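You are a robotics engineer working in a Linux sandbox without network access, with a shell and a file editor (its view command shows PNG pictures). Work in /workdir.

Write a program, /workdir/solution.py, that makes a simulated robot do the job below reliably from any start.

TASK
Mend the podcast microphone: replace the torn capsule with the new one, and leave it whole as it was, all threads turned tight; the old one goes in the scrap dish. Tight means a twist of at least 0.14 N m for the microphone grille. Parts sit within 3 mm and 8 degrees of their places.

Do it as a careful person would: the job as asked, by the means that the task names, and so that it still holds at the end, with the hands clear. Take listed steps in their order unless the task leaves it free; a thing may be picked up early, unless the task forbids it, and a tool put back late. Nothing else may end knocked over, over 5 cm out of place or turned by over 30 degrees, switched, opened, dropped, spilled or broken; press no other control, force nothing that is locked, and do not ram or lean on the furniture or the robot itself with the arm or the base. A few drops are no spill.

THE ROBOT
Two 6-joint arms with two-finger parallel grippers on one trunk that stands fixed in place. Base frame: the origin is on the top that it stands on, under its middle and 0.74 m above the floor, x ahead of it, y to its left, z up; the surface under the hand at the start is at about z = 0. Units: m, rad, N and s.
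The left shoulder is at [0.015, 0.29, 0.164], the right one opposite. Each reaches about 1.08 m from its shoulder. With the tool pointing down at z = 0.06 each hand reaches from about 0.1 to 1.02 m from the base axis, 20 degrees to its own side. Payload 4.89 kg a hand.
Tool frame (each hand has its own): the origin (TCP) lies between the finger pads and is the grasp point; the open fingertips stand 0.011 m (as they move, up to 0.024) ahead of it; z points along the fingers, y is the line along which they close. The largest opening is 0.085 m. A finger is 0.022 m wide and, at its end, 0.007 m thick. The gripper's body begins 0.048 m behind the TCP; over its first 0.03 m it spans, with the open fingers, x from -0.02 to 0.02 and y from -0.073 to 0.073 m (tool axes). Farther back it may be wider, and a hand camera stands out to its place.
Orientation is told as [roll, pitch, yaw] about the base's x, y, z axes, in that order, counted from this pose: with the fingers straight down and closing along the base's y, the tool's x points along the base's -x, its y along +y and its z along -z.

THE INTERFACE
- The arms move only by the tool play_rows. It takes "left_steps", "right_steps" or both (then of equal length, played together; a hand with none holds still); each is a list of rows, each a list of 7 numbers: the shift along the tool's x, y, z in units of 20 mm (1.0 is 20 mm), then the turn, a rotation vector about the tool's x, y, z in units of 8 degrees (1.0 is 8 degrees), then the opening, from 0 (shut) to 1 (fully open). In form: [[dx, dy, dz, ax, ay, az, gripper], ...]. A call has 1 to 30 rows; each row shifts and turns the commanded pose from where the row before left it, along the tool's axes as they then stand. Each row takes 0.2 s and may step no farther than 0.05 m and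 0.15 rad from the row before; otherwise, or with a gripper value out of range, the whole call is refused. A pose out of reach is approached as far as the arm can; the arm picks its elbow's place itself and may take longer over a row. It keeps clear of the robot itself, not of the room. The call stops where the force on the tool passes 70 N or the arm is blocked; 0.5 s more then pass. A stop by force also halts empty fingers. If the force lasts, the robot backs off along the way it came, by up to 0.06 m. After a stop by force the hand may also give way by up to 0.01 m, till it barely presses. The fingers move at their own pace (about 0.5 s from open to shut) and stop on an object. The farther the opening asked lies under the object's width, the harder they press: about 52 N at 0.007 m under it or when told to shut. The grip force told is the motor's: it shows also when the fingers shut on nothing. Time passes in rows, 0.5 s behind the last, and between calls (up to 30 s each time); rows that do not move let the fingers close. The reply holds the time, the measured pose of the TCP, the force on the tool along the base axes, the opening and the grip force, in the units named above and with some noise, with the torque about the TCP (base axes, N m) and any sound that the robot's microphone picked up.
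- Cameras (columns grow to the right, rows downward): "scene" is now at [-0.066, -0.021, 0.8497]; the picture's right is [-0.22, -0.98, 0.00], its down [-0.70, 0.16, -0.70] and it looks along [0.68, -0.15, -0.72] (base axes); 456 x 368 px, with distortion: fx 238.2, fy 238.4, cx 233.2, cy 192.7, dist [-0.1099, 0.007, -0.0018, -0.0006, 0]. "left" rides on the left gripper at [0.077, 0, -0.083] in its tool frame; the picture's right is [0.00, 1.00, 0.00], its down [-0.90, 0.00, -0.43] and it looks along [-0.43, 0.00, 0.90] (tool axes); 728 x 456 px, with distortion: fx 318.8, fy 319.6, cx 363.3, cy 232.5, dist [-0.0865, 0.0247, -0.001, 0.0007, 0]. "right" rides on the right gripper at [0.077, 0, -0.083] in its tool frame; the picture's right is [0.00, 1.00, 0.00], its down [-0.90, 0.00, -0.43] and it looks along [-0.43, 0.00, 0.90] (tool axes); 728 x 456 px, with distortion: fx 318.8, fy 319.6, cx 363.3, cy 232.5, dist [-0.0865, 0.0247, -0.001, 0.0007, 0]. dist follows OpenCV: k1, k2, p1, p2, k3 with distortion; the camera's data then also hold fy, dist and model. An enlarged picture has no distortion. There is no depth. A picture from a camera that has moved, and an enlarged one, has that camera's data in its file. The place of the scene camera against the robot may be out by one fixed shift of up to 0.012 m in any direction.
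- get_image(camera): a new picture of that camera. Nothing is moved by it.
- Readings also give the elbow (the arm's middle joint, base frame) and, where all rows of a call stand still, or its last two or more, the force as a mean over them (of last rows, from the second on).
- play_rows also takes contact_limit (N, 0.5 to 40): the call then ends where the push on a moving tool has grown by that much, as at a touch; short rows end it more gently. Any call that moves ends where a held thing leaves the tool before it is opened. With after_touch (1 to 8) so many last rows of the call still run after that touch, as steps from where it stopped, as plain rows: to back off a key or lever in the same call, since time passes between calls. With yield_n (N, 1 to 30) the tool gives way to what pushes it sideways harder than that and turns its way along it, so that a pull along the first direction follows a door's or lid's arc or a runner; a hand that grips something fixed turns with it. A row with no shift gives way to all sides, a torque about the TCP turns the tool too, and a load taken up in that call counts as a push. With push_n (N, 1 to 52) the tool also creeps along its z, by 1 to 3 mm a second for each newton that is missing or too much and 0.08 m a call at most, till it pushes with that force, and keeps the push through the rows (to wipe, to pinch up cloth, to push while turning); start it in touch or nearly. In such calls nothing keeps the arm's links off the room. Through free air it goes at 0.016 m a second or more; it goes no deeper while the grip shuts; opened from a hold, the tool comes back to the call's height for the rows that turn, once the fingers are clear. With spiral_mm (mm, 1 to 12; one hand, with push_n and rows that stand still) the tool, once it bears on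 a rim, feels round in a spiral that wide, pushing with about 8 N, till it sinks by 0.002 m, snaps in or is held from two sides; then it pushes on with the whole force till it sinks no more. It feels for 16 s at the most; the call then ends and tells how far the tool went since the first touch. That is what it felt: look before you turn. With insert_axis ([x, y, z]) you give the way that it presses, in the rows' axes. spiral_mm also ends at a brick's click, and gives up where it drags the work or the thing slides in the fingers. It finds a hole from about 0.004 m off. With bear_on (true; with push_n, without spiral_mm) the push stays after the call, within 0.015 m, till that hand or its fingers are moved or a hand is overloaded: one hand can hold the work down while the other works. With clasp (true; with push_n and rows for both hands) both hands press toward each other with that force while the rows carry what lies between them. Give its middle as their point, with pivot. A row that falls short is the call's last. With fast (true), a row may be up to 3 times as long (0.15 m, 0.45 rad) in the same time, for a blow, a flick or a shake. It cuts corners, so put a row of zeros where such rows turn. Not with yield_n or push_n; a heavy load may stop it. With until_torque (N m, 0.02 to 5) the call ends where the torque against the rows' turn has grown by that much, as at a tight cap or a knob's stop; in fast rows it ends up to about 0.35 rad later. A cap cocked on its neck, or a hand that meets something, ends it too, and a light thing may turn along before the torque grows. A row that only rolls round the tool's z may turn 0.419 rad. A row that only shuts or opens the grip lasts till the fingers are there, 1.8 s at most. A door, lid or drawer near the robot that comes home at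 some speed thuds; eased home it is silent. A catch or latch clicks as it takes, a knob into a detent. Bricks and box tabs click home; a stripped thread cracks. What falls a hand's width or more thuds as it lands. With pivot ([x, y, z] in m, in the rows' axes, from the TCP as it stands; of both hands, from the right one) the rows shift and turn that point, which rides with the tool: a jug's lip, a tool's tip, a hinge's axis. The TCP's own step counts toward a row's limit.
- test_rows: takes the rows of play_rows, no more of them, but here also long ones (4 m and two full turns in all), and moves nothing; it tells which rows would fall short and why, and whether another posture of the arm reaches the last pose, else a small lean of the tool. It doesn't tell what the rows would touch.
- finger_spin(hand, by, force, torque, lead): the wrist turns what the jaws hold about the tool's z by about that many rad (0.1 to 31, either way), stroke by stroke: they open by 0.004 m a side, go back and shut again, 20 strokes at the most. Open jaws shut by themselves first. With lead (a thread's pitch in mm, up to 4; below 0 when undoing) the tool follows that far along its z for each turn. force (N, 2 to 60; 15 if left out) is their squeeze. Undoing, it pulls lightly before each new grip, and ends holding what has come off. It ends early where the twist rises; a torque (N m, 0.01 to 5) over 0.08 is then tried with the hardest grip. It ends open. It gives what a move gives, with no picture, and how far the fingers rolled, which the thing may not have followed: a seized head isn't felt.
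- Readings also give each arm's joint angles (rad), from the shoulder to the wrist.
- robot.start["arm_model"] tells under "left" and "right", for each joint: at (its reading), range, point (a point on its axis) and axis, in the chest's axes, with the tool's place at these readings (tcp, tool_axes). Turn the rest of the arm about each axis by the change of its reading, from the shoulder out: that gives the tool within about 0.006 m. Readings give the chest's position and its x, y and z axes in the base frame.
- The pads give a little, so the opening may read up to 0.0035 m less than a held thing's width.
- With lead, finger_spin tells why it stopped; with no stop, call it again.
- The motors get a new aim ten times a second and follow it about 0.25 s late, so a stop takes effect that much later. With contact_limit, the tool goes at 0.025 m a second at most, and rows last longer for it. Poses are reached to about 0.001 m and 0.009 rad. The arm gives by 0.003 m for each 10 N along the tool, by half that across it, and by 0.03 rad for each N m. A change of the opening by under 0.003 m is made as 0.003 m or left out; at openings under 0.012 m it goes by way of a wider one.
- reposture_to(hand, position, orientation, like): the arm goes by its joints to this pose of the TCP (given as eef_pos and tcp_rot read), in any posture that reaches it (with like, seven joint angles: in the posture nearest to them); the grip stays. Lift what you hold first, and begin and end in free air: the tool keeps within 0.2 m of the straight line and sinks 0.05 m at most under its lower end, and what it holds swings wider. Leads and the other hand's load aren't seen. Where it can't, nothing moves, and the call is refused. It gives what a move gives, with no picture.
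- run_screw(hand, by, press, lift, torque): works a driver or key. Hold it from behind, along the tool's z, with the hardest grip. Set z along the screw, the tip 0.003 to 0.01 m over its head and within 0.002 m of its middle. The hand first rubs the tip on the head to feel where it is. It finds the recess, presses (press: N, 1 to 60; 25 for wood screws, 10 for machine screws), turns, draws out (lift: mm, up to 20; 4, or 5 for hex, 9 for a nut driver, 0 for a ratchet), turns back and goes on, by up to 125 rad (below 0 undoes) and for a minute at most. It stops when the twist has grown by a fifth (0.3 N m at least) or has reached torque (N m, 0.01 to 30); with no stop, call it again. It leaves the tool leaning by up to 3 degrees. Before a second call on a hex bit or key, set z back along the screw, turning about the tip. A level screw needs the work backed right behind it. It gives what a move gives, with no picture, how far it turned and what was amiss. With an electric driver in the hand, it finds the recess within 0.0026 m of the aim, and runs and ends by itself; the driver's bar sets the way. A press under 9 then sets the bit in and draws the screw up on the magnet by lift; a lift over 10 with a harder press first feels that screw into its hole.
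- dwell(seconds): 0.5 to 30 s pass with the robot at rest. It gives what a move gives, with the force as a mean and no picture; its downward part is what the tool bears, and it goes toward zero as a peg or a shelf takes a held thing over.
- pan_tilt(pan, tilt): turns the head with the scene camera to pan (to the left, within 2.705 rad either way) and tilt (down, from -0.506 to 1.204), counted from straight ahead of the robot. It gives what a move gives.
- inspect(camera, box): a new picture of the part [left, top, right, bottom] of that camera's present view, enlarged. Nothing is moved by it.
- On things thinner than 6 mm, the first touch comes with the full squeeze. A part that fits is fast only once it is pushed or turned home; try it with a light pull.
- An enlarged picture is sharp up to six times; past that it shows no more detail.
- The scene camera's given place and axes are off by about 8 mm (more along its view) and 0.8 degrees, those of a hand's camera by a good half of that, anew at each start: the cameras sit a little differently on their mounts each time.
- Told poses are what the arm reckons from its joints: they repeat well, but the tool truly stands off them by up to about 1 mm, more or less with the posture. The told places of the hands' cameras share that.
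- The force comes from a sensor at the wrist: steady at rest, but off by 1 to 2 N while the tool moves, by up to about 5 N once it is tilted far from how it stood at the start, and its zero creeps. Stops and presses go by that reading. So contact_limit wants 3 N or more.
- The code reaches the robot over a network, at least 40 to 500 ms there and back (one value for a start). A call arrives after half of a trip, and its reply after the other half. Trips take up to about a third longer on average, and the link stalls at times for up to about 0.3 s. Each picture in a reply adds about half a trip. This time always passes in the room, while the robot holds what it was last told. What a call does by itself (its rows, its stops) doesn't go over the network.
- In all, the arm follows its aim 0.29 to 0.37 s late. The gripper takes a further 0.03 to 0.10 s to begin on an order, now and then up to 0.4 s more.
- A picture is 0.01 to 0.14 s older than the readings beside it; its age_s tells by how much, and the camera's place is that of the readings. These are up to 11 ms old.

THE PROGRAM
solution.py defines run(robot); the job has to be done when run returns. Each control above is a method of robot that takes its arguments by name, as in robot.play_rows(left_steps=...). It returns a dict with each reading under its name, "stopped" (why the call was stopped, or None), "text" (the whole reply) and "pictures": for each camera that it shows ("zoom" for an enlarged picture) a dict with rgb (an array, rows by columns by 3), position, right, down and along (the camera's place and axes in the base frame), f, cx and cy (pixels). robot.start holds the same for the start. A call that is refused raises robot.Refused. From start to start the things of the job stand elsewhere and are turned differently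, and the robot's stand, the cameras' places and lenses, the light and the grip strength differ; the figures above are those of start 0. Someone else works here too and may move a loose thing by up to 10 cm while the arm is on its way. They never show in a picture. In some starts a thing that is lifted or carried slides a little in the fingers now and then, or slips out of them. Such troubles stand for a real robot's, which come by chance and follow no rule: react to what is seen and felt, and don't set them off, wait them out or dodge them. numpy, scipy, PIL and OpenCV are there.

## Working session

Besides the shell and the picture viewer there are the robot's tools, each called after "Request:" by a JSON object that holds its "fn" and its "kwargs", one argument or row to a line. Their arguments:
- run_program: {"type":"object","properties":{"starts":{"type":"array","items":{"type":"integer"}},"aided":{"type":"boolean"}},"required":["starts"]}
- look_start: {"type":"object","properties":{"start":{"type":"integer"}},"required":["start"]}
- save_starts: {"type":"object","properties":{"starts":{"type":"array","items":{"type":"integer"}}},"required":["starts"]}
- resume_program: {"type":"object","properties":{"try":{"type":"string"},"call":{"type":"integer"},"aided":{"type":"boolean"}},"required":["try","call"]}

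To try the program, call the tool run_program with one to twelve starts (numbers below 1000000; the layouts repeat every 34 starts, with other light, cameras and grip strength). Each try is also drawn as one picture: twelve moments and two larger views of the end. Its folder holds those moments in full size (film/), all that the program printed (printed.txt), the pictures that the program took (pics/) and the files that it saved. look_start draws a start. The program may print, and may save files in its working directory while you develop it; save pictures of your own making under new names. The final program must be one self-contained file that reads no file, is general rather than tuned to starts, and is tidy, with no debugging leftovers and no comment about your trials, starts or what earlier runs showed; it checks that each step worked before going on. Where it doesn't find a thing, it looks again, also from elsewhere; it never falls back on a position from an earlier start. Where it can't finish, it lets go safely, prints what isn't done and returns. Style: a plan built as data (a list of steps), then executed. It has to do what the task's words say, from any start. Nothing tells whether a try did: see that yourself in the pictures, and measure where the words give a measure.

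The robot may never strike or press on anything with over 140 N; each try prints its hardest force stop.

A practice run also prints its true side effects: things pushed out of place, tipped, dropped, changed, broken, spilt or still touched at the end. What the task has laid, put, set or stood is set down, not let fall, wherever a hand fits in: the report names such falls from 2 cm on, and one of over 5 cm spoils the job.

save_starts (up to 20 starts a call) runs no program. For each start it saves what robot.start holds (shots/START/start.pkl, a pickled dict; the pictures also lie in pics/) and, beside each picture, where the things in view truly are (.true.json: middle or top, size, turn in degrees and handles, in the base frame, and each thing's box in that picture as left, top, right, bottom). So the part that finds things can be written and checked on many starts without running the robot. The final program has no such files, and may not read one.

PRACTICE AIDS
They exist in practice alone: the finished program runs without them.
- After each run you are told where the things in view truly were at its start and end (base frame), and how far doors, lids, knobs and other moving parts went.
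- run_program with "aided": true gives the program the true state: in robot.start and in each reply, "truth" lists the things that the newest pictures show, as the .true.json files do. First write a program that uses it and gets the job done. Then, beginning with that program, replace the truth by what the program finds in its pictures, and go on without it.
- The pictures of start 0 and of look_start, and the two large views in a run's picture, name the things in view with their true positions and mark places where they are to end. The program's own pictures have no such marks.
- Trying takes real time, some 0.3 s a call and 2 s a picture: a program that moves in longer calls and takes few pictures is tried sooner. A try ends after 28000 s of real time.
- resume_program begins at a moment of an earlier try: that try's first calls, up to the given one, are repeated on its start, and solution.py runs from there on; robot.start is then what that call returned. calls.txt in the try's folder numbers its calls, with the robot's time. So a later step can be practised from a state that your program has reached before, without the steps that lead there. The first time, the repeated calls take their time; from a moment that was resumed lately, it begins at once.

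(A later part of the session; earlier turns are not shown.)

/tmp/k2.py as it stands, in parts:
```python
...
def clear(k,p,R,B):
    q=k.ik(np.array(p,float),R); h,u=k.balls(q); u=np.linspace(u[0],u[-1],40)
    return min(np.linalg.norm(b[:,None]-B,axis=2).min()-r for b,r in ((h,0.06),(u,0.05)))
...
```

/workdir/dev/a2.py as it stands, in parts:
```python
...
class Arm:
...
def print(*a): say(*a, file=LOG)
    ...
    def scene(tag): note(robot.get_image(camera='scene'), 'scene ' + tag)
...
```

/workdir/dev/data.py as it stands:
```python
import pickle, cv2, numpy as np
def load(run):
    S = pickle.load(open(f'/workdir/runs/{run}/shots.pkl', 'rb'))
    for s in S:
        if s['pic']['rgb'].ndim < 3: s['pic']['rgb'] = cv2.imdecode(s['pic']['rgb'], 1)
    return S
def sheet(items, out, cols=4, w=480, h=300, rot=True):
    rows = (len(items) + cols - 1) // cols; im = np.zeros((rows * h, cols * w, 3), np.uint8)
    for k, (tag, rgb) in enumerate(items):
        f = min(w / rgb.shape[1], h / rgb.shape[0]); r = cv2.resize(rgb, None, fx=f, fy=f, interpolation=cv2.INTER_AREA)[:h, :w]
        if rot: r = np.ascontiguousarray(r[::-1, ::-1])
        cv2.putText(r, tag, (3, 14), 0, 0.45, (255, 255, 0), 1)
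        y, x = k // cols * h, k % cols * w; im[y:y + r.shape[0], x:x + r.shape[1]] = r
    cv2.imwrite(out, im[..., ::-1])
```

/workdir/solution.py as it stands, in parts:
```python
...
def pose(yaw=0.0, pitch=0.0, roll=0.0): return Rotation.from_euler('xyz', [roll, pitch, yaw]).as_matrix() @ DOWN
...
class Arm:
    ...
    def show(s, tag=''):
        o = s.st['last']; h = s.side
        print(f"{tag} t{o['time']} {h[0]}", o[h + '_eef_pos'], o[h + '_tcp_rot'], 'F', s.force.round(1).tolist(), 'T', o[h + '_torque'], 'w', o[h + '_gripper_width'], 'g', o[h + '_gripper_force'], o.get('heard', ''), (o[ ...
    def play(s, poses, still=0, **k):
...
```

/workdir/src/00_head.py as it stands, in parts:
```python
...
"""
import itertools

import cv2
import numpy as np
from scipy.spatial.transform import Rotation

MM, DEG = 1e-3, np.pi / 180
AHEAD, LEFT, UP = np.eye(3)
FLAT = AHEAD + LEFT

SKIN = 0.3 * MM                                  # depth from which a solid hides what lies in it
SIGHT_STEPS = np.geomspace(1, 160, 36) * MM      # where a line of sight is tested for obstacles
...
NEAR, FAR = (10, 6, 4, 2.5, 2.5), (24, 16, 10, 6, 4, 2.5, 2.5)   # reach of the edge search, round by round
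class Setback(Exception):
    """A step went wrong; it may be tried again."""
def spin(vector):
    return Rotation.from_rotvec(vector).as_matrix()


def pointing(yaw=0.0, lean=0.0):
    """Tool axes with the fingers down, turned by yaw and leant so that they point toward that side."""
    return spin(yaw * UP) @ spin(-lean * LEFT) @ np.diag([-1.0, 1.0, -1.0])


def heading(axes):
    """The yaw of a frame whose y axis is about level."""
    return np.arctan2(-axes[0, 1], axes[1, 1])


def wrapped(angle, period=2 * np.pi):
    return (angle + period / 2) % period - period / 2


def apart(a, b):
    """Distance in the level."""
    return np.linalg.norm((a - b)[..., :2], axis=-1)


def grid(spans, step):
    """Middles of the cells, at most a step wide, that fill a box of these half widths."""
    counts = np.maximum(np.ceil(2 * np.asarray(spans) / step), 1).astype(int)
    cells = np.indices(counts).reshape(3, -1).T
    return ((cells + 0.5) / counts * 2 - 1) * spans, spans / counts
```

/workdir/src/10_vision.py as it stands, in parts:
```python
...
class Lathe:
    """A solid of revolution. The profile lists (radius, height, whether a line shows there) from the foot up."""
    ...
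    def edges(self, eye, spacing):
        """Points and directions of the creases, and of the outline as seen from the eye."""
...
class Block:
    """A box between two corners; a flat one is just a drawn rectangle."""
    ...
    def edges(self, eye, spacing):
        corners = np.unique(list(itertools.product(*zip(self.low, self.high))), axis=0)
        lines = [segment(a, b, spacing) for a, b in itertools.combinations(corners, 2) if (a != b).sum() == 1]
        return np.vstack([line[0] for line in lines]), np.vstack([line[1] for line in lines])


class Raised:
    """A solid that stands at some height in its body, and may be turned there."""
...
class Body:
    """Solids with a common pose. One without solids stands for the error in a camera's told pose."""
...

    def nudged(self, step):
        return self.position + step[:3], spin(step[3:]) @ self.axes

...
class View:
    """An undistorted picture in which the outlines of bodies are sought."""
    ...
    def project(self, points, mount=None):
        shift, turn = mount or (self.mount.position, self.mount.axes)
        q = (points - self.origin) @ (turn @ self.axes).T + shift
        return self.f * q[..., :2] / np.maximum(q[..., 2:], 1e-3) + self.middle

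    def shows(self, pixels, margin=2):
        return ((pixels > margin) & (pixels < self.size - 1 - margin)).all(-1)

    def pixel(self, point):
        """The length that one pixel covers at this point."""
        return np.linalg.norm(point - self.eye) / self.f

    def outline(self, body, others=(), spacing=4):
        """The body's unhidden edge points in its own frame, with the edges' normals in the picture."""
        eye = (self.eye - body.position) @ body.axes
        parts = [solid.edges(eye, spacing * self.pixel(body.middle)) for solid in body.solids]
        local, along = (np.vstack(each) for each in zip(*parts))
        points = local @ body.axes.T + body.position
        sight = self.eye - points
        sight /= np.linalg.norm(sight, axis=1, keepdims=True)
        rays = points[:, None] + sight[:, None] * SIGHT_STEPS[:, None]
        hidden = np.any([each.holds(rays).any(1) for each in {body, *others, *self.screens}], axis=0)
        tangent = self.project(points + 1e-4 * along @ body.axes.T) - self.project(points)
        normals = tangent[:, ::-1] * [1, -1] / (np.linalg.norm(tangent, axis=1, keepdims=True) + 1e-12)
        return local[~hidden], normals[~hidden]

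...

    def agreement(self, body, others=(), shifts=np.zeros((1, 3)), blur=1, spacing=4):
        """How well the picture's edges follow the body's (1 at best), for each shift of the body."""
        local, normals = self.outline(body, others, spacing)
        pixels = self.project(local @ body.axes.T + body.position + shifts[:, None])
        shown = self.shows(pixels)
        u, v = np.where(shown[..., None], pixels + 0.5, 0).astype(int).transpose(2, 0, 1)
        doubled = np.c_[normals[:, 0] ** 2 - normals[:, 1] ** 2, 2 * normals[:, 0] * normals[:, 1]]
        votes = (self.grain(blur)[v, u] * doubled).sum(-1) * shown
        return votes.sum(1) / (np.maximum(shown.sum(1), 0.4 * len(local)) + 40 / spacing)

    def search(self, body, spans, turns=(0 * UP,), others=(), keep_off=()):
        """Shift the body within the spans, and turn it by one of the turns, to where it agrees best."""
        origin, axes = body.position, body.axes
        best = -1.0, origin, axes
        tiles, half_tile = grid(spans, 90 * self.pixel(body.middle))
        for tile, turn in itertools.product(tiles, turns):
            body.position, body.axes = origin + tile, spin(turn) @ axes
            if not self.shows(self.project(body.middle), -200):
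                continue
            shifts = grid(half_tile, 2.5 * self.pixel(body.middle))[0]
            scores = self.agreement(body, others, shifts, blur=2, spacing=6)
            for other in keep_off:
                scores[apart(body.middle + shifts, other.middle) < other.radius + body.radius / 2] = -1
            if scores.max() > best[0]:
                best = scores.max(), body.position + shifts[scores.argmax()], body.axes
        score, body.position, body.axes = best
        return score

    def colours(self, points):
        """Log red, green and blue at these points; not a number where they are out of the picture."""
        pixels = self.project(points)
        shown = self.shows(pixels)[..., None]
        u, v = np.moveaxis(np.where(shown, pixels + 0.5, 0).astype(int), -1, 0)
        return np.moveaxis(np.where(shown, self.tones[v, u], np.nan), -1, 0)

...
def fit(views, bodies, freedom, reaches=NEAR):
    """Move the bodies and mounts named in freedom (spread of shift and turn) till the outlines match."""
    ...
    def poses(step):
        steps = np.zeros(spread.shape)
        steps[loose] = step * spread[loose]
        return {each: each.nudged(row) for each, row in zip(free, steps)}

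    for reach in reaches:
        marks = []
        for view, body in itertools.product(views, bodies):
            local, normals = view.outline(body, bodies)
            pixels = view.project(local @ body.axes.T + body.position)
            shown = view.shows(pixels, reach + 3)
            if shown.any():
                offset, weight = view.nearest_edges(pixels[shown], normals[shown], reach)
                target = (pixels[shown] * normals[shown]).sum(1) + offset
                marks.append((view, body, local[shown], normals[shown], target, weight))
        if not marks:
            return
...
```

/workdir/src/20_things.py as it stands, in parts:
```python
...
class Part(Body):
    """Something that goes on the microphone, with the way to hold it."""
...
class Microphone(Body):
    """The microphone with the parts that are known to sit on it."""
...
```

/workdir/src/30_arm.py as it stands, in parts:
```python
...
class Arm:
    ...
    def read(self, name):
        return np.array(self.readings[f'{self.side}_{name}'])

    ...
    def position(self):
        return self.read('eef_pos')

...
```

```bash
cd /workdir && df -h . | tail -1 && ls runs/019_start4/pics | head -8 && cat runs/020_start4/printed.txt | cut -c1-150 | head -24
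python3 - <<'E'
import re
p='/workdir/src/10_vision.py'; s=open(p).read()
s=s.replace("def outline(self, body, others=(), spacing=4):","def outline(self, body, spacing=4):")
s=s.replace("{body, *others, *self.screens}","{body, *self.screens}")
s=s.replace("def agreement(self, body, others=(), shifts=np.zeros((1, 3)), blur=1, spacing=4):","def agreement(self, body, shifts=np.zeros((1, 3)), blur=1, spacing=4):")
s=s.replace("local, normals = self.outline(body, others, spacing)","local, normals = self.outline(body, spacing)")
s=s.replace("local, normals = view.outline(body, bodies)","local, normals = view.outline(body)")
old=s[s.index("    def search("):s.index("    def colours(")]
new='''    def search(self, body, spans, turns=STRAIGHT, allowed=None):
        """Shift the body within the spans, and turn it about its middle by one of the turns, to where it agrees best."""
        middle, axes = body.middle, body.axes
        best = -1.0, body.position, axes
        tiles, half_tile = grid(spans, 90 * self.pixel(middle))
        for tile, turn in itertools.product(tiles, turns):
            body.place(middle + tile, spin(turn) @ axes)
            shifts = grid(half_tile, 2.5 * self.pixel(body.middle))[0]
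            shifts = shifts[allowed(body.middle + shifts)] if allowed else shifts
            if len(shifts) and self.shows(self.project(body.middle), -200):
                scores = self.agreement(body, shifts, blur=2, spacing=6)
                if scores.max() > best[0]:
                    best = scores.max(), body.position + shifts[scores.argmax()], body.axes
        score, body.position, body.axes = best
        return score

'''
s=s.replace(old,new)
s=s.replace('''    def nudged(self, step):''','''    def place(self, middle, axes):
        self.position, self.axes = middle - self.height / 2 * axes[:, 2], axes

    def nudged(self, step):''')
open(p,'w').write(s)
p='/workdir/src/00_head.py'; s=open(p).read()
s=s.replace("FLAT = AHEAD + LEFT\n","FLAT = AHEAD + LEFT\nSTRAIGHT = [0 * UP]\n")
s=s.replace("    counts = np.maximum(np.ceil(2 * np.asarray(spans) / step), 1).astype(int)","    spans = np.asarray(spans, float)\n    counts = np.maximum(np.ceil(2 * spans / step), 1).astype(int)")
open(p,'w').write(s)
E
cat > dev/vz.py <<'E'
import sys, glob, time; sys.path.insert(0,'/workdir/dev')
from data import *
for f in ('00_head','10_vision','20_things'): exec(open(f'/workdir/src/{f}.py').read())
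np.set_printoptions(precision=2,suppress=True,linewidth=200)
RUNS=['019_start%d'%i for i in (0,4,5,7,8,9,10,11,12,24,40,57)]+['018_start6']
def draw(view, bodies, scale=1.0, spacing=4):
    im=cv2.resize(view.rgb,None,fx=scale,fy=scale,interpolation=cv2.INTER_CUBIC)
    im=(255*(im/255.)**0.7).astype(np.uint8)
    for b in bodies:
        l,n=view.outline(b,spacing)
        for u,v in (view.project(l@b.axes.T+b.position)+0.5)*scale-0.5:
            if abs(u)<5000 and abs(v)<5000: cv2.circle(im,(int(round(u*16)),int(round(v*16))),12,(0,255,0),-1,cv2.LINE_AA,4)
    return im
def undist(p):
    if 'dist' not in p or p['dist'] is None: return p
    K=np.array([[p['f'],0,p['cx']],[0,p['fy'],p['cy']],[0,0,1]]); K2=K.copy(); K2[1,1]=p['f']
    return {**p,'rgb':cv2.undistort(p['rgb'],K,np.array(p['dist']),None,K2),'dist':None}
def grippers(s):
    out=[]
    for pos,rot,w in s['tools'].values():
        inner=w/2/MM-1
        out.append(Body([Block((-12,y,-50),(12,y+23,22)) for y in (inner,-inner-23)]+[Block((-22,-75,-150),(22,75,-40))],pos,rot))
    return out
def parts(): return {n:Part(n,**d) for n,d in PARTS.items()}
NAME={'torn capsule':'torn capsule','new capsule':'new capsule','pop screen':'inner pop screen','grille':'microphone grille','foam':'foam windscreen'}
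E
cat > /tmp/t1.py <<'E'
exec(open('/workdir/dev/vz.py').read())
import json
for n in range(34):
    st=pickle.load(open(f'/workdir/shots/{n}/start.pkl','rb'))
    tr=json.load(open(glob.glob(f'/workdir/shots/{n}/pics/*right.true.json')[0]))
    tr=tr if isinstance(tr,list) else tr.get('things',tr)
    T=[t for t in tr if t['name']=='podcast microphone']
    P=parts(); mic=Microphone([P[k] for k in ('torn capsule','pop screen','grille','foam')])
    v=View(undist(st['pictures']['right']),Body(),[mic]); t=time.time()
    sc=v.search(mic,(0.25,0.35,0)); fit([v],[mic],{mic:(5*MM,5*MM,0,0,0,0)})
    print(n,round(sc,2),v.agreement(mic).round(2),(mic.position[:2]-T[0]['centre'][:2])*1e3 if T else None,round(time.time()-t,1))
E
python3 /tmp/t1.py
```

```text
/dev/vda        252G  2.8G   79G   4% /
000_left.json
000_left.png
000_right.json
000_right.png
000_scene.json
000_scene.png
001_scene.json
001_scene.png
    a [0.45, -0.119, 0.042] 91.0 0 [0.01, 0.074]
    a [0.45, -0.119, 0.042] 91.0 0 [0.01, 0.074]
   settle 0.0013 0.0071 -> 0.0004 0.0022
grip t320.9 r [0.45, -0.1188, 0.0409] [0.0, 0.002, 0.001] F [-0.5, -0.3, 1.0] T [0.03, -0.05, 0.02] w 0.0568 g 1.8  
up t323.8 r [0.4506, -0.1194, 0.2443] [0.002, 0.002, 0.001] F [-0.3, 0.2, 0.1] T [-0.01, -0.05, -0.02] w 0.0568 g 1.1  
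over t326.3 r [0.5893, -0.0146, 0.2435] [0.0, 0.003, 0.001] F [-0.3, 0.1, -0.1] T [-0.01, -0.06, 0.0] w 0.0568 g 1.4  
    carry [0.59, -0.015, 0.245] 91.0 0 [0.213, 0.277]
   settle 0.0011 0.0022 -> 0.0003 0.0022
    aligned [0.589, -0.014, 0.222] 91.0 0 [0.19, 0.254]
down t330.3 r [0.5885, -0.0143, 0.2155] [0.0, 0.002, 0.001] F [-0.0, 0.2, 0.3] T [0.0, -0.02, 0.01] w 0.0568 g 1.1  
    b [0.589, -0.014, 0.216] 91.0 0 [0.184, 0.248]
down t332.0 r [0.5885, -0.0147, 0.2108] [0.0, 0.002, 0.001] F [-0.2, -0.2, 2.0] T [-0.02, -0.03, 0.01] w 0.058 g 6.0  
    b [0.588, -0.014, 0.212] 91.0 1 [0.18, 0.245]
down t334.5 r [0.5888, -0.0147, 0.2053] [0.002, 0.002, 0.003] F [-0.2, -0.7, 4.3] T [0.04, -0.03, 0.06] w 0.0585 g 8.1  
    b [0.589, -0.015, 0.208] 91.0 1 [0.175, 0.241]
down t338.2 r [0.5894, -0.0145, 0.1708] [0.007, -0.014, 0.004] F [1.0, -2.3, 28.8] T [0.0, -0.03, 0.11] w 0.0615 g 27.2  
    b [0.589, -0.015, 0.179] 92.0 0 [0.147, 0.211]
    open [0.589, -0.015, 0.164] 92.0 0 [0.132, 0.196]
grip t343.7 r [0.5891, -0.0146, 0.1634] [0.0, -0.001, 0.005] F [0.2, 0.5, 2.4] T [0.03, 0.1, 0.07] w 0.0585 g 9.9  
pull t346.1 r [0.5887, -0.0147, 0.2013] [-0.002, -0.001, 0.003] F [-1.3, 0.4, -13.0] T [-0.08, -0.03, 0.06] w 0.058 g 10.3  
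up t347.5 r [0.5891, -0.0148, 0.251] [0.0, -0.005, 0.003] F [0.0, 0.4, 0.3] T [-0.04, -0.01, 0.01] w 0.0565 g 1.5  
over t348.4 r [0.5895, -0.0149, 0.2476] [0.0, -0.001, 0.003] F [0.4, 0.5, 0.3] T [-0.08, 0.03, 0.01] w 0.0565 g 1.0  
    carry [0.589, -0.014, 0.214] 99.0 1 [0.181, 0.247]
    aligned [0.591, -0.015, 0.222] 99.0 1 [0.19, 0.255]
0 0.85 [0.89] [-7.55  8.73] 0.7
1 0.86 [0.89] [0.43 1.39] 0.8
2 0.74 [0.78] [-7.43 -6.24] 0.6
3 0.82 [0.87] [0.87 4.89] 0.6
4 0.82 [0.86] [ 0.2  -8.55] 0.6
5 0.83 [0.86] [-6.9  -1.24] 0.6
6 0.8 [0.83] [-2.83  4.  ] 0.5
7 0.81 [0.87] [ 2.51 -5.  ] 0.7
8 0.86 [0.88] [-4.5  -3.25] 0.7
9 0.84 [0.86] [-1.42  1.86] 0.6
10 0.83 [0.87] [-2.5  -3.61] 0.6
11 0.82 [0.88] [ 3.96 -3.25] 0.7
12 0.87 [0.88] [-3.26 -0.68] 0.8
13 0.83 [0.87] [-0.67  4.14] 0.6
14 0.82 [0.87] [-0.32 -3.24] 0.6
15 0.83 [0.87] [5.26 5.39] 0.6
16 0.69 [0.75] [0.84 0.7 ] 0.5
17 0.75 [0.79] [-1.2  -2.22] 0.7
18 0.83 [0.87] [0.54 1.54] 0.5
19 0.87 [0.9] [2.93 3.08] 0.7
20 0.83 [0.82] [-6.71 -5.12] 0.7
21 0.82 [0.87] [-0.34 -2.36] 0.6
22 0.83 [0.87] [-1.48 -2.74] 0.6
23 0.58 [0.53] [7.03 6.61] 1.7
24 0.83 [0.86] [-0.43  3.69] 0.6
25 0.87 [0.89] [5.71 4.16] 0.8
26 0.82 [0.86] [-7.97 -3.77] 0.6
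27 0.82 [0.85] [6.01 1.5 ] 0.5
28 0.82 [0.85] [-3.27 -1.46] 0.6
29 0.87 [0.87] [2.39 5.79] 0.7
30 0.76 [0.83] [ 7.16 -0.51] 0.6
31 0.85 [0.89] [-0.05  1.39] 0.6
32 0.76 [0.76] [ -6.56 -13.28] 0.7
33 0.84 [0.88] [-2.69  3.52] 0.6
```

```bash
cd /workdir && cat > /tmp/t2.py <<'E'
exec(open('/workdir/dev/vz.py').read())
from scipy.spatial import ConvexHull
items=[]
for run in RUNS:
    S=load(run); s=S[0]; K=S[-1]['known']; K0=s['known']
    P=parts(); mic=Microphone([P[k] for k in ('torn capsule','pop screen','grille','foam')])
    things=[mic]
    v=View(undist(s['pic']),Body(),grippers(s)+things); t=time.time()
    v.search(mic,(0.25,0.35,0)); fit([v],[mic],{mic:(5*MM,5*MM,0,0,0,0)})
    cells=mic.position+grid((0.35,0.5,0),0.01)[0]
    c=v.colours(cells); hue=c[:,2]-c[:,0]
    ring=(apart(cells,mic.position)>0.08)&(apart(cells,mic.position)<0.12)
    ref=np.nanmedian(hue[ring])
    mask=(hue>ref/4).reshape(70,100).astype(np.uint8)
    mask=cv2.morphologyEx(mask,cv2.MORPH_OPEN,np.ones((5,5),np.uint8))
    n,lab=cv2.connectedComponents(mask); lab=lab.ravel(); k=np.bincount(lab[ring&(lab>0)]).argmax()
    pts=cells[lab==k][:,:2]; H=ConvexHull(pts).equations
    inside=lambda p: -(p[...,:2]@H[:,:2].T+H[:,2]).max(-1)
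    out=[run,round(ref,2),(pts.min(0)-mic.position[:2]).round(3),(pts.max(0)-mic.position[:2]).round(3)]
    dish=Body(DISH_SHAPE,mic.position,radius=0.068,height=0.022)
    ok=lambda b: (lambda p: (inside(p)>b.radius/2)&np.all([apart(p,o.middle)>o.radius+b.radius/2 for o in things],axis=0))
    sc=v.search(dish,(0.3,0.45,0),[a*DEG*UP for a in range(0,180,15)],ok(dish)); fit([v],[dish],{dish:(5*MM,5*MM,0,0,0,0.1)})
    out+=['dish',round(sc,2),v.agreement(dish).round(2),(dish.position[:2]-K0['scrap dish']['centre'][:2])*1e3,round(heading(dish.axes)/DEG)]
    things.append(dish)
    new=P['new capsule']; new.position=mic.at(z=HOLDER)
    sc=v.search(new,(0.3,0.45,0),allowed=ok(new)); fit([v],[new],{new:(5*MM,5*MM,0,0,0,0.1)})
    out+=['new',round(sc,2),v.agreement(new).round(2),(new.position[:2]-K0['new capsule']['centre'][:2])*1e3,round(time.time()-t,1)]
    print(*out)
    im=draw(v,[mic,dish,new]); hp=pts[ConvexHull(pts).vertices]
    cv2.polylines(im,[v.project(np.c_[hp,hp[:,0]*0+MAT]).astype(np.int32)],True,(255,255,0))
    items.append((run,im))
sheet(items[:9],'/tmp/s.png',cols=3,w=600,h=376)
E
python3 /tmp/t2.py
```

```text
Traceback (most recent call last):
  File "/tmp/t2.py", line 13, in <module>
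    ref=np.nanmedian(hue[ring])
                     ~~~^^^^^^
IndexError: boolean index did not match indexed array along axis 0; size of axis is 3 but size of corresponding boolean axis is 7000
```

```bash
cd /workdir && sed -i 's/hue=c\[:,2\]-c\[:,0\]/hue=c[2]-c[0]/' /tmp/t2.py && python3 /tmp/t2.py
```

```text
019_start0 0.37 [-0.14 -0.38] [0.09 0.39] dish 0.76 [0.76] [-7.91  6.1 ] 0 new 0.44 [0.31] [  31.66 -510.21] 2.2
019_start4 0.43 [-0.14 -0.39] [0.09 0.38] dish 0.75 [0.75] [ 0.63 -5.91] 0 new 0.44 [0.28] [  39.28 -521.31] 2.5
019_start5 0.26 [-0.14 -0.39] [0.09 0.38] dish 0.76 [0.76] [-7.81 -4.13] 0 new 0.43 [0.29] [  30.43 -523.81] 2.2
019_start7 0.39 [-0.14 -0.38] [0.09 0.38] dish 0.75 [0.73] [-1.95  3.29] 3 new 0.41 [0.34] [  37.81 -512.6 ] 2.4
019_start8 0.28 [-0.14 -0.38] [0.09 0.38] dish 0.75 [0.73] [-3.38  1.18] 0 new 0.44 [0.31] [  35.58 -514.34] 2.4
019_start9 0.33 [-0.14 -0.38] [0.09 0.38] dish 0.76 [0.77] [-3.45  3.02] 0 new 0.43 [0.32] [  35.21 -516.26] 2.4
019_start10 0.27 [-0.14 -0.38] [0.09 0.36] dish 0.76 [0.75] [-4.78  6.3 ] 0 new 0.4 [0.47] [ 0.28 -3.25] 2.3
019_start11 0.29 [-0.15 -0.38] [0.09 0.38] dish 0.75 [0.73] [1.75 0.8 ] 0 new 0.4 [0.47] [ 4.05 -2.11] 2.4
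019_start12 0.4 [-0.14 -0.36] [0.09 0.38] dish 0.75 [0.7] [-7.13  7.29] 0 new 0.41 [0.33] [  32.69 -508.47] 2.4
019_start24 0.34 [-0.14 -0.38] [0.09 0.38] dish 0.75 [0.74] [-3.27 13.03] 0 new 0.42 [0.31] [  30.96 -505.65] 2.6
019_start40 0.28 [-0.14 -0.38] [0.09 0.38] dish 0.75 [0.7] [ 0.64 15.14] 0 new 0.39 [0.38] [  37.46 -462.74] 2.4
019_start57 0.32 [-0.14 -0.39] [0.09 0.38] dish 0.76 [0.76] [-4.55 -8.31] 0 new 0.44 [0.33] [  34.37 -529.39] 2.4
018_start6 0.23 [-0.14 -0.38] [0.09 0.38] dish 0.76 [0.77] [-6.27  5.52] 0 new 0.39 [0.31] [-34.25 -18.78] 2.4
```

```bash
cd /workdir && cat > /tmp/t3.py <<'E'
exec(open('/workdir/dev/vz.py').read())
D=[]
for run in RUNS[:8]:
    S=load(run); s=[x for x in S if x['tag']=='fetch new'][-1]
    P=parts(); new=P['new capsule']; new.position=np.array(s['known']['new capsule']['centre'])*FLAT+UP*HOLDER
    v=View(s['pic'],Body(),grippers(s))
    new.solids=new.solids[:2]
    v.search(new,(0,0.015,0.015)); fit([v],[new],{new:(3*MM,3*MM,3*MM,0,0,0.05)})
    D.append((v,new)); print(run,v.agreement(new),(new.position-np.array(s['known']['new capsule']['centre']))*1e3)
d=np.array([12.,18,9,-13])
def sc(d): return np.mean([v.agreement(Body([Block((-d[0],-d[1],d[3]),(d[0],d[1],d[2]))],n.position,n.axes),blur=2)[0] for v,n in D])
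for it in range(3):
    for i in range(4):
        c=[d+np.eye(4)[i]*k for k in np.arange(-5,5.1,0.5)]; d=max(c,key=sc)
    print(d,sc(d))
sheet([('',draw(v,[n,Body([Block((-d[0],-d[1],d[3]),(d[0],d[1],d[2]))],n.position,n.axes)])) for v,n in D[:2]],'/tmp/s.png',cols=2,w=600,h=376)
E
python3 /tmp/t3.py
```

```text
019_start0 [0.66] [ -5.18   4.44 -24.03]
019_start4 [0.73] [  2.22  -5.01 -20.34]
019_start5 [0.69] [ -3.87  -1.4  -21.  ]
019_start7 [0.73] [  3.47  -1.84 -24.44]
019_start8 [0.73] [  0.73  -0.29 -23.22]
019_start9 [0.71] [ -2.71   2.27 -21.05]
019_start10 [0.67] [  0.95   2.71 -24.72]
019_start11 [0.72] [  5.58  -0.52 -21.46]
[16.  20.   8.5 -9.5] 0.6944679617450709
[16.  20.   8.5 -9.5] 0.6944679617450709
[16.  20.   8.5 -9.5] 0.6944679617450709
```

```bash
cd /workdir && python3 - <<'E'
s=open('/tmp/t2.py').read()
s=s.replace("new=P['new capsule']; new.position=mic.at(z=HOLDER)","new=Body([Block((-15,-20,0),(15,20,22))]+[Raised(x,0.013) for x in CAPSULE_SHAPE],mic.position,radius=0.025,height=0.056)")
s=s.replace("out+=['new',","p0=new.position; things.append(Body([],p0,radius=0.02)); s2=v.search(Body(new.solids,mic.position,radius=0.025,height=0.056),(0.3,0.45,0),allowed=ok(new)); out+=['second',round(s2,2),'new',")
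open('/tmp/t2b.py','w').write(s)
E
python3 /tmp/t2b.py | cut -c1-14,80-
```

```text
019_start0 0.3nd 0.3 new 0.46 [0.54] [-9.53  7.76] 2.3
019_start4 0.4nd 0.3 new 0.44 [0.51] [-0.14 -8.84] 2.6
019_start5 0.2nd 0.25 new 0.46 [0.52] [-7.99 -2.21] 2.3
019_start7 0.3nd 0.3 new 0.45 [0.56] [ 2.12 -4.33] 2.7
019_start8 0.2nd 0.27 new 0.45 [0.56] [-4.97 -3.06] 2.6
019_start9 0.3nd 0.3 new 0.46 [0.55] [-2.1   1.43] 2.6
019_start10 0.ond 0.28 new 0.49 [0.57] [-2.17 -2.11] 2.5
019_start11 0.d 0.28 new 0.47 [0.56] [ 3.09 -3.74] 2.6
019_start12 0.d 0.28 new 0.45 [0.54] [-3.34 -0.83] 2.5
019_start24 0.ond 0.29 new 0.44 [0.51] [-1.24  3.82] 2.7
019_start40 0.nd 0.3 new 0.42 [0.51] [-0.59  5.51] 2.5
019_start57 0.ond 0.27 new 0.42 [0.51] [-3.75 -8.74] 2.6
018_start6 0.2nd 0.28 new 0.45 [0.53] [-4.49  3.12] 2.5
```

```bash
cd /workdir && python3 - <<'E'
p='/workdir/src/00_head.py'; s=open(p).read()
s=s.replace("import itertools\n","import itertools\nfrom collections import namedtuple\n")
s=s.replace("from scipy.spatial.transform import Rotation","from scipy.spatial import ConvexHull\nfrom scipy.spatial.transform import Rotation")
s=s.replace('''def wrapped(angle, period=2 * np.pi):
    return (angle + period / 2) % period - period / 2
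''','''def wrapped(angle):
    return (angle + np.pi) % (2 * np.pi) - np.pi


def turns_about(axis, degrees):
    return [angle * DEG * axis for angle in degrees]
''')
open(p,'w').write(s)
E
cat > src/20_things.py <<'E'


# ---------------------------------------------------------------- the things of the job

MAT = 0.010            # height of the mat that everything stands on
HOLDER_SEAT = 0.013    # of the new capsule's foot over its holder's
DISH_FLOOR = 0.014
PITCH = 0.001          # of the grille's thread

# Where a thing is: not known, down on the mat, in the hand, somehow on the microphone, made fast there, in the dish.
ASTRAY, DOWN, HELD, ON, FITTED, SCRAPPED = 'astray', 'down', 'held', 'on', 'fitted', 'scrapped'

MIC_SHAPE = [
    Lathe((65, 0, 1), (65, 9.1, 1), (64, 11.5, 0), (11, 11.6, 0), (10.6, 23.8, 0), (16.3, 29.2, 1), (23.7, 42.6, 1),
          (23.7, 103, 1), (23.7, 109.8, 1), (20, 110, 1), (20, 118, 1), (16, 118.2, 1), (16, 127, 0), (14.8, 128, 0)),
    Block((-2.7, -6.2, 128), (2.7, 6.2, 128)),
]
CAPSULE_SHAPE = [
    Raised(Lathe((12.3, -6, 1), (14.3, -4, 0), (14.3, 4, 0), (12.3, 6, 1)), 28.5 * MM, spin(90 * DEG * LEFT)),
    Block((-6, -9.8, 9), (6, 9.8, 15.3)),
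    Block((-2.5, -5.8, 0.3), (2.5, 5.8, 9)),
]
SCREEN_SHAPE = [Lathe((18.9, 0, 1), (18.9, 4.7, 1), (18.9, 46.9, 0), (17, 50, 1))]
GRILLE_SHAPE = [Lathe((23.7, 0, 1), (23.7, 14.3, 1), (23.7, 60, 0), (21, 66, 1))]
FOAM_SHAPE = [Lathe((28.6, 0, 1), (30, 4, 0), (30, 52, 0), (29.4, 55.2, 0), (27.3, 59.4, 0), (22.3, 63.2, 0),
                    (18.4, 64, 0))]
DISH_SHAPE = [Block((-39.5, -54.5, 2), (39.5, 54.5, 22))]
HOLDER_SHAPE = [Block((-15, -20, 0), (15, 20, 22))]

# seat: of its foot over the microphone's; hold: of the grasped point over its foot; ahead: of that point before
# the TCP; opening and squeeze: of the fingers; lean: of the hand that fits it; bay: to the left, where it is parked
CAPSULE = dict(shape=CAPSULE_SHAPE, radius=0.0145, height=0.043, plain=0.38, seat=0.119, hold=0.0285, ahead=0.011,
               opening=0.044, squeeze=0.0, keyed=True)
PARTS = {
    'torn capsule': CAPSULE,
    'new capsule': dict(CAPSULE, lean=30 * DEG),
    'pop screen': dict(shape=SCREEN_SHAPE, radius=0.019, height=0.050, seat=0.118, hold=0.038,
                       opening=0.056, squeeze=0.034, bay=0.105),
    'grille': dict(shape=GRILLE_SHAPE, radius=0.024, height=0.066, seat=0.110, hold=0.044,
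                   opening=0.062, squeeze=0.042, bay=0.0),
    'foam': dict(shape=FOAM_SHAPE, radius=0.030, height=0.064, seat=0.122, hold=0.031,
                 opening=0.076, squeeze=0.0563, bay=-0.105),
}


class Thing(Body):
    """A body of the scene. It counts as seen where its outline agrees with a picture better than plain."""

    def __init__(self, name, shape, radius, height, plain=0.5, turns=STRAIGHT):
        super().__init__(shape, (*WORKPLACE, MAT), radius=radius, height=height)
        self.name, self.plain, self.turns, self.state = name, plain, turns, ASTRAY

    @property
    def top(self):
        return self.position[2] + self.height

    def stances(self):
        """The ways to rest on the mat, each as the height of the middle, the axes and the turns to try."""
        return [(MAT + self.height / 2, spin(heading(self.axes) * UP), self.turns)]


class Part(Thing):
    """Something that goes on the microphone, with the way to hold it."""

    def __init__(self, name, seat, hold, opening, squeeze, ahead=0.0, lean=0.0, bay=0.0, keyed=False, **looks):
        super().__init__(name, **looks)
        self.seat, self.hold, self.ahead, self.bay = seat, hold, ahead, bay
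        self.opening, self.squeeze, self.lean, self.keyed = opening, squeeze, lean, keyed
        self.rest = self.position, self.axes

    def stances(self):
        lying = MAT + (0.006 if self.keyed else self.radius), spin(90 * DEG * LEFT), turns_about(UP, range(0, 360, 15))
        return [lying] if self.keyed else [(MAT + self.height / 2, np.eye(3), STRAIGHT), lying]

    def grasp_point(self, axes):
        """Where the TCP of a tool with these axes has to be."""
        return self.position + self.hold * self.axes[:, 2] - self.ahead * axes[:, 2]


class Microphone(Thing):
    """The microphone with the parts that are known to sit on it."""

    def __init__(self, stack):
        super().__init__('microphone', MIC_SHAPE, radius=0.065, height=0.128)
        self.dress(stack)

    def dress(self, stack):
        self.stack = stack
        self.solids = MIC_SHAPE + [Raised(solid, part.seat) for part in stack for solid in part.solids]
        self.height = max([0.128] + [part.seat + part.height for part in stack])

    def strip(self, part):
        """From now on the part is a body of its own."""
        if part in self.stack:
            self.dress([each for each in self.stack if each is not part])
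            part.position, part.axes = self.seat_of(part), self.axes

    def seat_of(self, part):
        return self.position + part.seat * UP

    def at(self, x=0.0, y=0.0, z=0.0):
        """The point so far ahead and to the left of the axis, at height z."""
        return self.position * FLAT + (x, y, z)
E
python3 - <<'E'
p='/workdir/src/00_head.py'; s=open(p).read()
s=s.replace("STRAIGHT = [0 * UP]\n","STRAIGHT = [0 * UP]\nWORKPLACE = 0.55, 0.0                            # the search begins here, well within both arms' reach\n")
open(p,'w').write(s)
E
cat > src/30_arm.py <<'E'


# ---------------------------------------------------------------- moving

FULL_OPENING = 0.085
ROW_SHIFT, ROW_TURN = 0.020, 8 * DEG      # the units of a row
PALM = Block((-22, -75, -150), (22, 75, -40))
CAMERA = Block((55, -30, -110), (100, 30, -65))


def fingers(width):
    inner = width / 2 / MM - 1
    return [Block((-12, y, -50), (12, y + 23, 22)) for y in (inner, -inner - 23)]


class Arm:
    """One arm, moved by poses in the base frame, with its gripper and camera."""

    def __init__(self, robot, side, readings):
        self.robot, self.side, self.readings = robot, side, readings
        self.aim = self.position, self.axes
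        self.opening = min(self.width, FULL_OPENING)
        self.load = self.load_pose = None
        self.zero_push = self.zero_twist = 0.0
        self.mount = Body()
        self.lens = robot.start['pictures'][side]
        self.lens_place = (self.lens['position'] - self.position) @ self.axes
        self.lens_axes = np.array([self.lens[name] for name in ('right', 'down', 'along')]) @ self.axes

    def read(self, name):
        return np.array(self.readings[f'{self.side}_{name}'])

    @property
    def position(self):
        return self.read('eef_pos')

    @property
    def axes(self):
        return Rotation.from_euler('xyz', self.read('tcp_rot')).as_matrix() @ pointing()

    @property
    def width(self):
        return float(self.read('gripper_width'))

    @property
    def gripping(self):
        return self.read('gripper_force') > 0.4 and self.width > 0.008

    @property
    def push(self):
        """The upward force on the tool, after a call that ended at rest."""
        name = 'mean force' if f'{self.side}_mean force' in self.readings else 'contact_force'
        return self.read(name)[2] - self.zero_push

    @property
    def twist(self):
        return self.read('torque')[2] - self.zero_twist

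    def wrist(self, axes):
        """How far the wrist is rolled from the middle of its range when the tool has these axes."""
        return wrapped(heading(axes) - self.read('joint angles')[0])

    def gripper(self):
        """Fingers and palm, as far as they hide things."""
        return Body([PALM, *fingers(self.width)], self.position, self.axes)

    def picture(self, point=None, radius=None):
        """An undistorted picture of a ball round the point, or of all that the camera sees."""
        size = np.array(self.lens['rgb'].shape[1::-1])
        box = [0, 0, *size]
        if point is not None:
            x, y, depth = self.lens_axes @ ((point - self.position) @ self.axes - self.lens_place)
            ray = np.array([x, y]) / max(depth, 0.03)
            middle = self.lens['f'] * ray / (1 - self.lens['dist'][0] * ray @ ray) + (self.lens['cx'], self.lens['cy'])
            half = size / 2 * min(2 * self.lens['f'] * radius / max(depth, 0.03) / size[1], 1)
            middle = np.clip(middle, half, size - half)
            box = [*(middle - half), *(middle + half)]
        return self.robot.inspect(camera=self.side, box=[int(edge) for edge in box])['pictures']['zoom']

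    def play(self, poses, rest=0, **options):
        """Run through the poses and rest for some rows. Returns why the arm stopped early, if it did."""
        poses = [*poses] + [poses[-1] if poses else self.aim] * rest
        for first in range(0, len(poses), 30):
            chain = [self.aim] + poses[first:first + 30]
            rows = [np.r_[(b - a) @ a_axes / ROW_SHIFT, Rotation.from_matrix(a_axes.T @ b_axes).as_rotvec() / ROW_TURN,
                          self.opening / FULL_OPENING].round(6).tolist()
                    for (a, a_axes), (b, b_axes) in zip(chain, chain[1:])]
            reply = self.robot.play_rows(**{f'{self.side}_steps': rows}, **options)
            self.readings.clear()
            self.readings.update(reply)
            self.aim = (self.position, self.axes) if reply['stopped'] else chain[-1]
            if self.load:
                self.load.position = self.position + self.axes @ self.load_pose[0]
                self.load.axes = self.axes @ self.load_pose[1]
            if reply['stopped']:
                return reply['stopped']
        return None

    def line(self, position, axes, step):
        """Poses on the straight way to this one, along which the wrist stays in its range."""
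        start, start_axes = self.aim
        turn = self.wrist(axes) - self.wrist(start_axes)
        lean = Rotation.from_matrix(spin(-turn * UP) @ axes @ start_axes.T).as_rotvec()
        rows = max(np.linalg.norm(position - start) / step, (abs(turn) + np.linalg.norm(lean)) / 0.145, 1)
        return [(start + share * (position - start), spin(share * turn * UP) @ spin(share * lean) @ start_axes)
                for share in np.linspace(0, 1, int(np.ceil(rows - 1e-6)) + 1)[1:]]

    def move(self, position=None, axes=None, step=0.04, rest=0, **options):
        """Go straight to a pose. Returns why the arm stopped short of it, if it did."""
        position = self.aim[0] if position is None else position
        axes = self.aim[1] if axes is None else axes
        for _ in range(4):
            stop = self.play(self.line(position, axes, step), rest, **options)
            if self.load and not self.gripping:
                raise Setback(f'the {self.load.name} has left the fingers')
            if not stop or 'left the tool' not in stop:
                break
        return stop

    def shift(self, height, **options):
        return self.move(self.aim[0] + height * UP, **options)

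    def go(self, position=None, axes=None, **options):
        """Move through free air."""
        if self.move(position, axes, **options):
            raise Setback(f'the {self.side} hand met something on its way')

    def settle(self, position, axes=None, **options):
        """Go to a pose, come to rest and take out what the readings show to be missing."""
        axes = self.aim[1] if axes is None else axes
        self.go(position, axes, rest=1, **options)
        missing = np.linalg.norm(self.position - position)
        if missing > 0.02:
            self.aim = self.position, self.axes
            raise Setback(f'the {self.side} hand cannot reach its place')
        if missing > 0.5 * MM or Rotation.from_matrix(self.axes @ axes.T).magnitude() > 0.006:
            self.aim = self.position, self.axes
            self.go(position, axes, rest=1)

    def roll(self, angle, pitch=0.0, step=0.4, **options):
        """Roll the downward hand to the left, and follow a thread of this pitch."""
        position, axes = self.aim
        angles = np.linspace(0, angle, int(abs(angle) / step) + 2)[1:]
        return self.play([(position - each / (2 * np.pi) * pitch * axes[:, 2], axes @ spin(-each * UP))
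                          for each in angles], **options)

    def roll_to(self, wrist, **options):
        return self.roll(wrist - self.wrist(self.aim[1]), **options)

    def tare(self):
        self.play([], rest=2)
        self.zero_push += self.push
        self.zero_twist += self.twist

    def strain(self, height):
        """Aim that much higher and tell the upward force on the tool."""
        self.shift(height, rest=2)
        return self.push

    def finds_fast(self):
        """Whether what the fingers grip withstands a light pull. If not, it stays a little lifted."""
        start = self.aim[0]
        fast = any(self.strain(1.2 * MM) < -3 for _ in range(4))
        if fast:
            self.move(start)
        return fast

    def lower(self, foot, limit):
        """Lower the load till it touches or its foot is just under this height. Tells how far over it it stayed."""
        for _ in range(2):
            self.shift(foot - 0.004 - self.load.position[2], step=0.005, contact_limit=limit)
            if self.load.position[2] < foot + 0.005:
                break
        return self.load.position[2] - foot

    def grip(self, opening):
        self.opening = opening
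        self.play([], rest=1)

    def take(self, part):
        """From now on the part rides with the tool as it stands."""
        self.load, part.state = part, HELD
        self.load_pose = (part.position - self.position) @ self.axes, self.axes.T @ part.axes

    def leave(self, state):
        """The load rides with the tool no longer."""
        self.load.state, self.load = state, None

    def pose_for(self, position, axes):
        """The tool's pose that gives its load this one."""
        tool = axes @ self.load_pose[1].T
        return position - tool @ self.load_pose[0], tool
E
cat > src/40_bench.py <<'E'


# ---------------------------------------------------------------- keeping track of things

ON_A_LEVEL = (5 * MM, 5 * MM, 0, 0, 0, 0.1)                       # spreads of shift and turn in a fit
IN_THE_AIR = (3 * MM, 3 * MM, 3 * MM, 2 * DEG, 3 * DEG, 2 * DEG)
UNCALIBRATED = (4 * MM, 4 * MM, 4 * MM, 0.008, 0.008, 0.008)
DRIFTING = (1 * MM, 1 * MM, 0, 0, 0, 0)
LOOKOUT = 0.34                                                    # height from which the mat is searched
WATCHING = pointing(-90 * DEG, 55 * DEG)                          # gives the helper's camera a level view


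class Bench:
    """The two arms, and what they know about the things."""

    def __init__(self, robot):
        readings = dict(robot.start)
        self.hand, self.helper = Arm(robot, 'right', readings), Arm(robot, 'left', readings)
        self.things = {name: Part(name, **data) for name, data in PARTS.items()}
        self.mic = Microphone([self.things[name] for name in ('torn capsule', 'pop screen', 'grille', 'foam')])
        for part in self.mic.stack:
            part.state = ON
        self.dish = Thing('dish', DISH_SHAPE, radius=0.068, height=0.022, turns=turns_about(UP, range(0, 180, 15)))
        self.holder = Thing('holder', HOLDER_SHAPE, radius=0.025, height=0.022, plain=0.42)
        self.things.update({thing.name: thing for thing in (self.mic, self.dish, self.holder)})
        self.border = np.array([[0, 0, -1.0]])
        self.steadying = False

    def standing(self, but=None):
        return [thing for thing in self.things.values() if thing.state == DOWN and thing is not but]

    def view(self, arm, point=None, radius=None):
        known = [thing for thing in self.things.values() if thing.state != ASTRAY and thing not in self.mic.stack]
        return View(arm.picture(point, radius), arm.mount, [self.hand.gripper(), self.helper.gripper(), *known])

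    # room

    def trace_mat(self, view):
        """Take the mat's border from the patch of its colour round the microphone."""
        cells = self.mic.position + grid((0.35, 0.5, 0), 0.01)[0]
        red, _, blue = view.colours(cells)
        near = abs(apart(cells, self.mic.position) - 0.1) < 0.02
        mat = (blue - red > np.nanmedian((blue - red)[near]) / 4).reshape(70, 100).astype(np.uint8)
        patches = cv2.connectedComponents(cv2.morphologyEx(mat, cv2.MORPH_OPEN, np.ones((5, 5))))[1].ravel()
        if not patches[near].any():
            raise Setback('the mat is not to be seen')
        patch = np.bincount(patches[near & (patches > 0)]).argmax()
        self.border = ConvexHull(cells[patches == patch, :2]).equations

    def room(self, points, but):
        """How far these places on the mat are from its border and from the things on it."""
        inside = -(points[:, :2] @ self.border[:, :2].T + self.border[:, 2]).max(1)
        return np.min([inside] + [apart(points, thing.middle) - thing.radius for thing in self.standing(but)], axis=0)

    def free_spot(self, part):
        spots = self.mic.position + grid((0.25, 0.25, 0), 0.01)[0]
        cramped = np.maximum(part.radius + 0.04 - self.room(spots, part), 0)
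        return spots[np.argmin(apart(spots, self.mic.at(-0.14, part.bay)) + 10 * cramped)]

    def clearance(self, position, axes, opening, but):
        """How close a hand in this pose comes to the things on the mat, counted up to 15 mm."""
        hull = np.vstack([block.edges(None, 0.01)[0] for block in (PALM, CAMERA, *fingers(opening))])
        points = position + hull @ axes.T
        return min([0.015] + [np.maximum(apart(points, thing.middle) - thing.radius, points[:, 2] - thing.top).min()
                              for thing in self.standing(but)])

    # ways

    def safe_height(self):
        """The lowest height at which the hand and its load pass over the microphone."""
        hang = self.hand.position[2] - self.hand.load.position[2] if self.hand.load else 0
        return max([thing.top for thing in self.things.values() if thing.state in (ON, DOWN)], default=0.2) \
            + 0.025 + max(hang, 0.025)

    def travel(self, position, axes):
        """Take the hand up, across and down to a pose."""
        hand = self.hand
        if apart(position, hand.aim[0]) > 0.02:
            height = max(self.safe_height(), position[2])
            if hand.aim[0][2] < height - 0.005:
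                hand.go(hand.aim[0] * FLAT + height * UP, step=0.03)
            if position[2] < height - 0.005:
                hand.go(position * FLAT + height * UP, axes, step=0.03)
        hand.settle(position, axes, step=0.03)

    def hover(self, point, axes):
        self.travel(point * FLAT + self.safe_height() * UP, axes)

    def watch(self):
        """The helper looks at the top of the microphone from the left."""
        place = self.mic.at(0, 0.25, 0.165) - WATCHING @ self.helper.lens_place
        if np.linalg.norm(place - self.helper.aim[0]) > 0.012:
            self.helper.opening = FULL_OPENING
            self.helper.go(place, WATCHING, rest=1)

    def stand_by(self):
        place = self.mic.at(0.05, 0.40, 0.36)
        if np.linalg.norm(place - self.helper.aim[0]) > 0.05:
            self.helper.go(place, pointing(-90 * DEG))

    def make_way(self, point):
        if point[1] > self.mic.position[1] + 0.03:
            self.stand_by()

    def steady(self):
        """The helper grips the microphone's body and presses it down."""
        helper, body = self.helper, self.mic.at(z=0.08)
        axes = max((pointing(yaw * DEG, 55 * DEG) for yaw in (-80, -65, -95, -50, -110, -125)),
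                   key=lambda axes: self.clearance(body, axes, 0.07, self.mic))
        place = body - 0.005 * axes[:, 2] * FLAT
        self.watch()
        helper.opening = 0.07
        helper.go(place - 0.07 * axes[:, 2], axes)
        self.steadying = True
        helper.go(place, step=0.005, contact_limit=10)
        helper.grip(0.0)
        if abs(helper.width - 0.047) > 0.005:
            raise Setback('the helper has missed the microphone')
        helper.shift(-0.002)

    def let_go(self):
        if self.steadying:
            helper, self.steadying = self.helper, False
            helper.grip(0.075)
            helper.go(helper.aim[0] - 0.07 * helper.aim[1][:, 2])
            self.watch()

    # looking

    def seen(self, view, thing, position, axes):
        """Fit the thing to the view. If it does not show there, it goes back to the given pose."""
        fit([view], [thing], {thing: ON_A_LEVEL})
        if view.agreement(thing)[0] > thing.plain:
            return True
        thing.position, thing.axes = position, axes
        return False

    def confirm(self, view, thing):
        """Whether the thing shows close to its last place."""
        before = thing.position, thing.axes
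        view.search(thing, 0.012 * FLAT)
        return self.seen(view, thing, *before)

    def discover(self, view, thing, spans):
        """Whether the thing shows, standing or lying, within the spans round its last place."""
        before, middle, found = (thing.position, thing.axes), thing.middle, []
        for height, axes, turns in thing.stances():
            thing.place(middle * FLAT + height * UP, axes)
            score = view.search(thing, spans, turns, lambda points: self.room(points, thing) > -0.005)
            found.append((score, thing.position, thing.axes))
        _, thing.position, thing.axes = max(found, key=lambda each: each[0])
        return self.seen(view, thing, *before)

    def review(self):
        """Follow the loose things that have been moved. Returns those that are in sight."""
        view = self.view(self.hand)
        missing = [thing for thing in self.standing(self.holder) if not self.confirm(view, thing)]
        missing = [thing for thing in missing if not self.discover(view, thing, 0.12 * FLAT)]
        return [thing for thing in self.standing() if thing not in missing]

    def find(self, thing):
        """Search the whole mat, from one lookout after the other. Returns the view that shows the thing."""
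        lookouts = [self.mic.at(x, y, LOOKOUT) for x, y in ((-0.08, 0), (-0.08, -0.12), (-0.08, 0.12), (-0.02, 0))]
        for lookout in lookouts:
            self.make_way(lookout)
            self.travel(lookout, pointing())
            view = self.view(self.hand)
            if (thing.state == DOWN and self.confirm(view, thing)) or self.discover(view, thing, (0.3, 0.45, 0)):
                thing.state = DOWN
                return view
        raise Setback(f'the {thing.name} is not to be seen')

    def sight_mic(self, axes):
        """Hover over the microphone and measure its place and its turn afresh."""
        mic = self.mic
        for _ in range(4):
            place = mic.position
            self.hover(place, axes)
            view = self.view(self.hand, mic.at(z=0.115), 0.075)
            if not self.confirm(view, mic):
                self.find(mic)
            elif apart(place, mic.position) < 0.005:
                break
        else:
            raise Setback('the microphone does not stay in its place')
        if all(part.keyed for part in mic.stack):
            view = self.view(self.hand, mic.at(z=mic.top - 0.012), 0.04)
            key = Body(mic.solids[1:], mic.position, mic.axes, height=2 * mic.height)
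            view.screens.remove(mic)
            view.search(key, 0 * UP, turns_about(UP, range(-60, 61, 5)))
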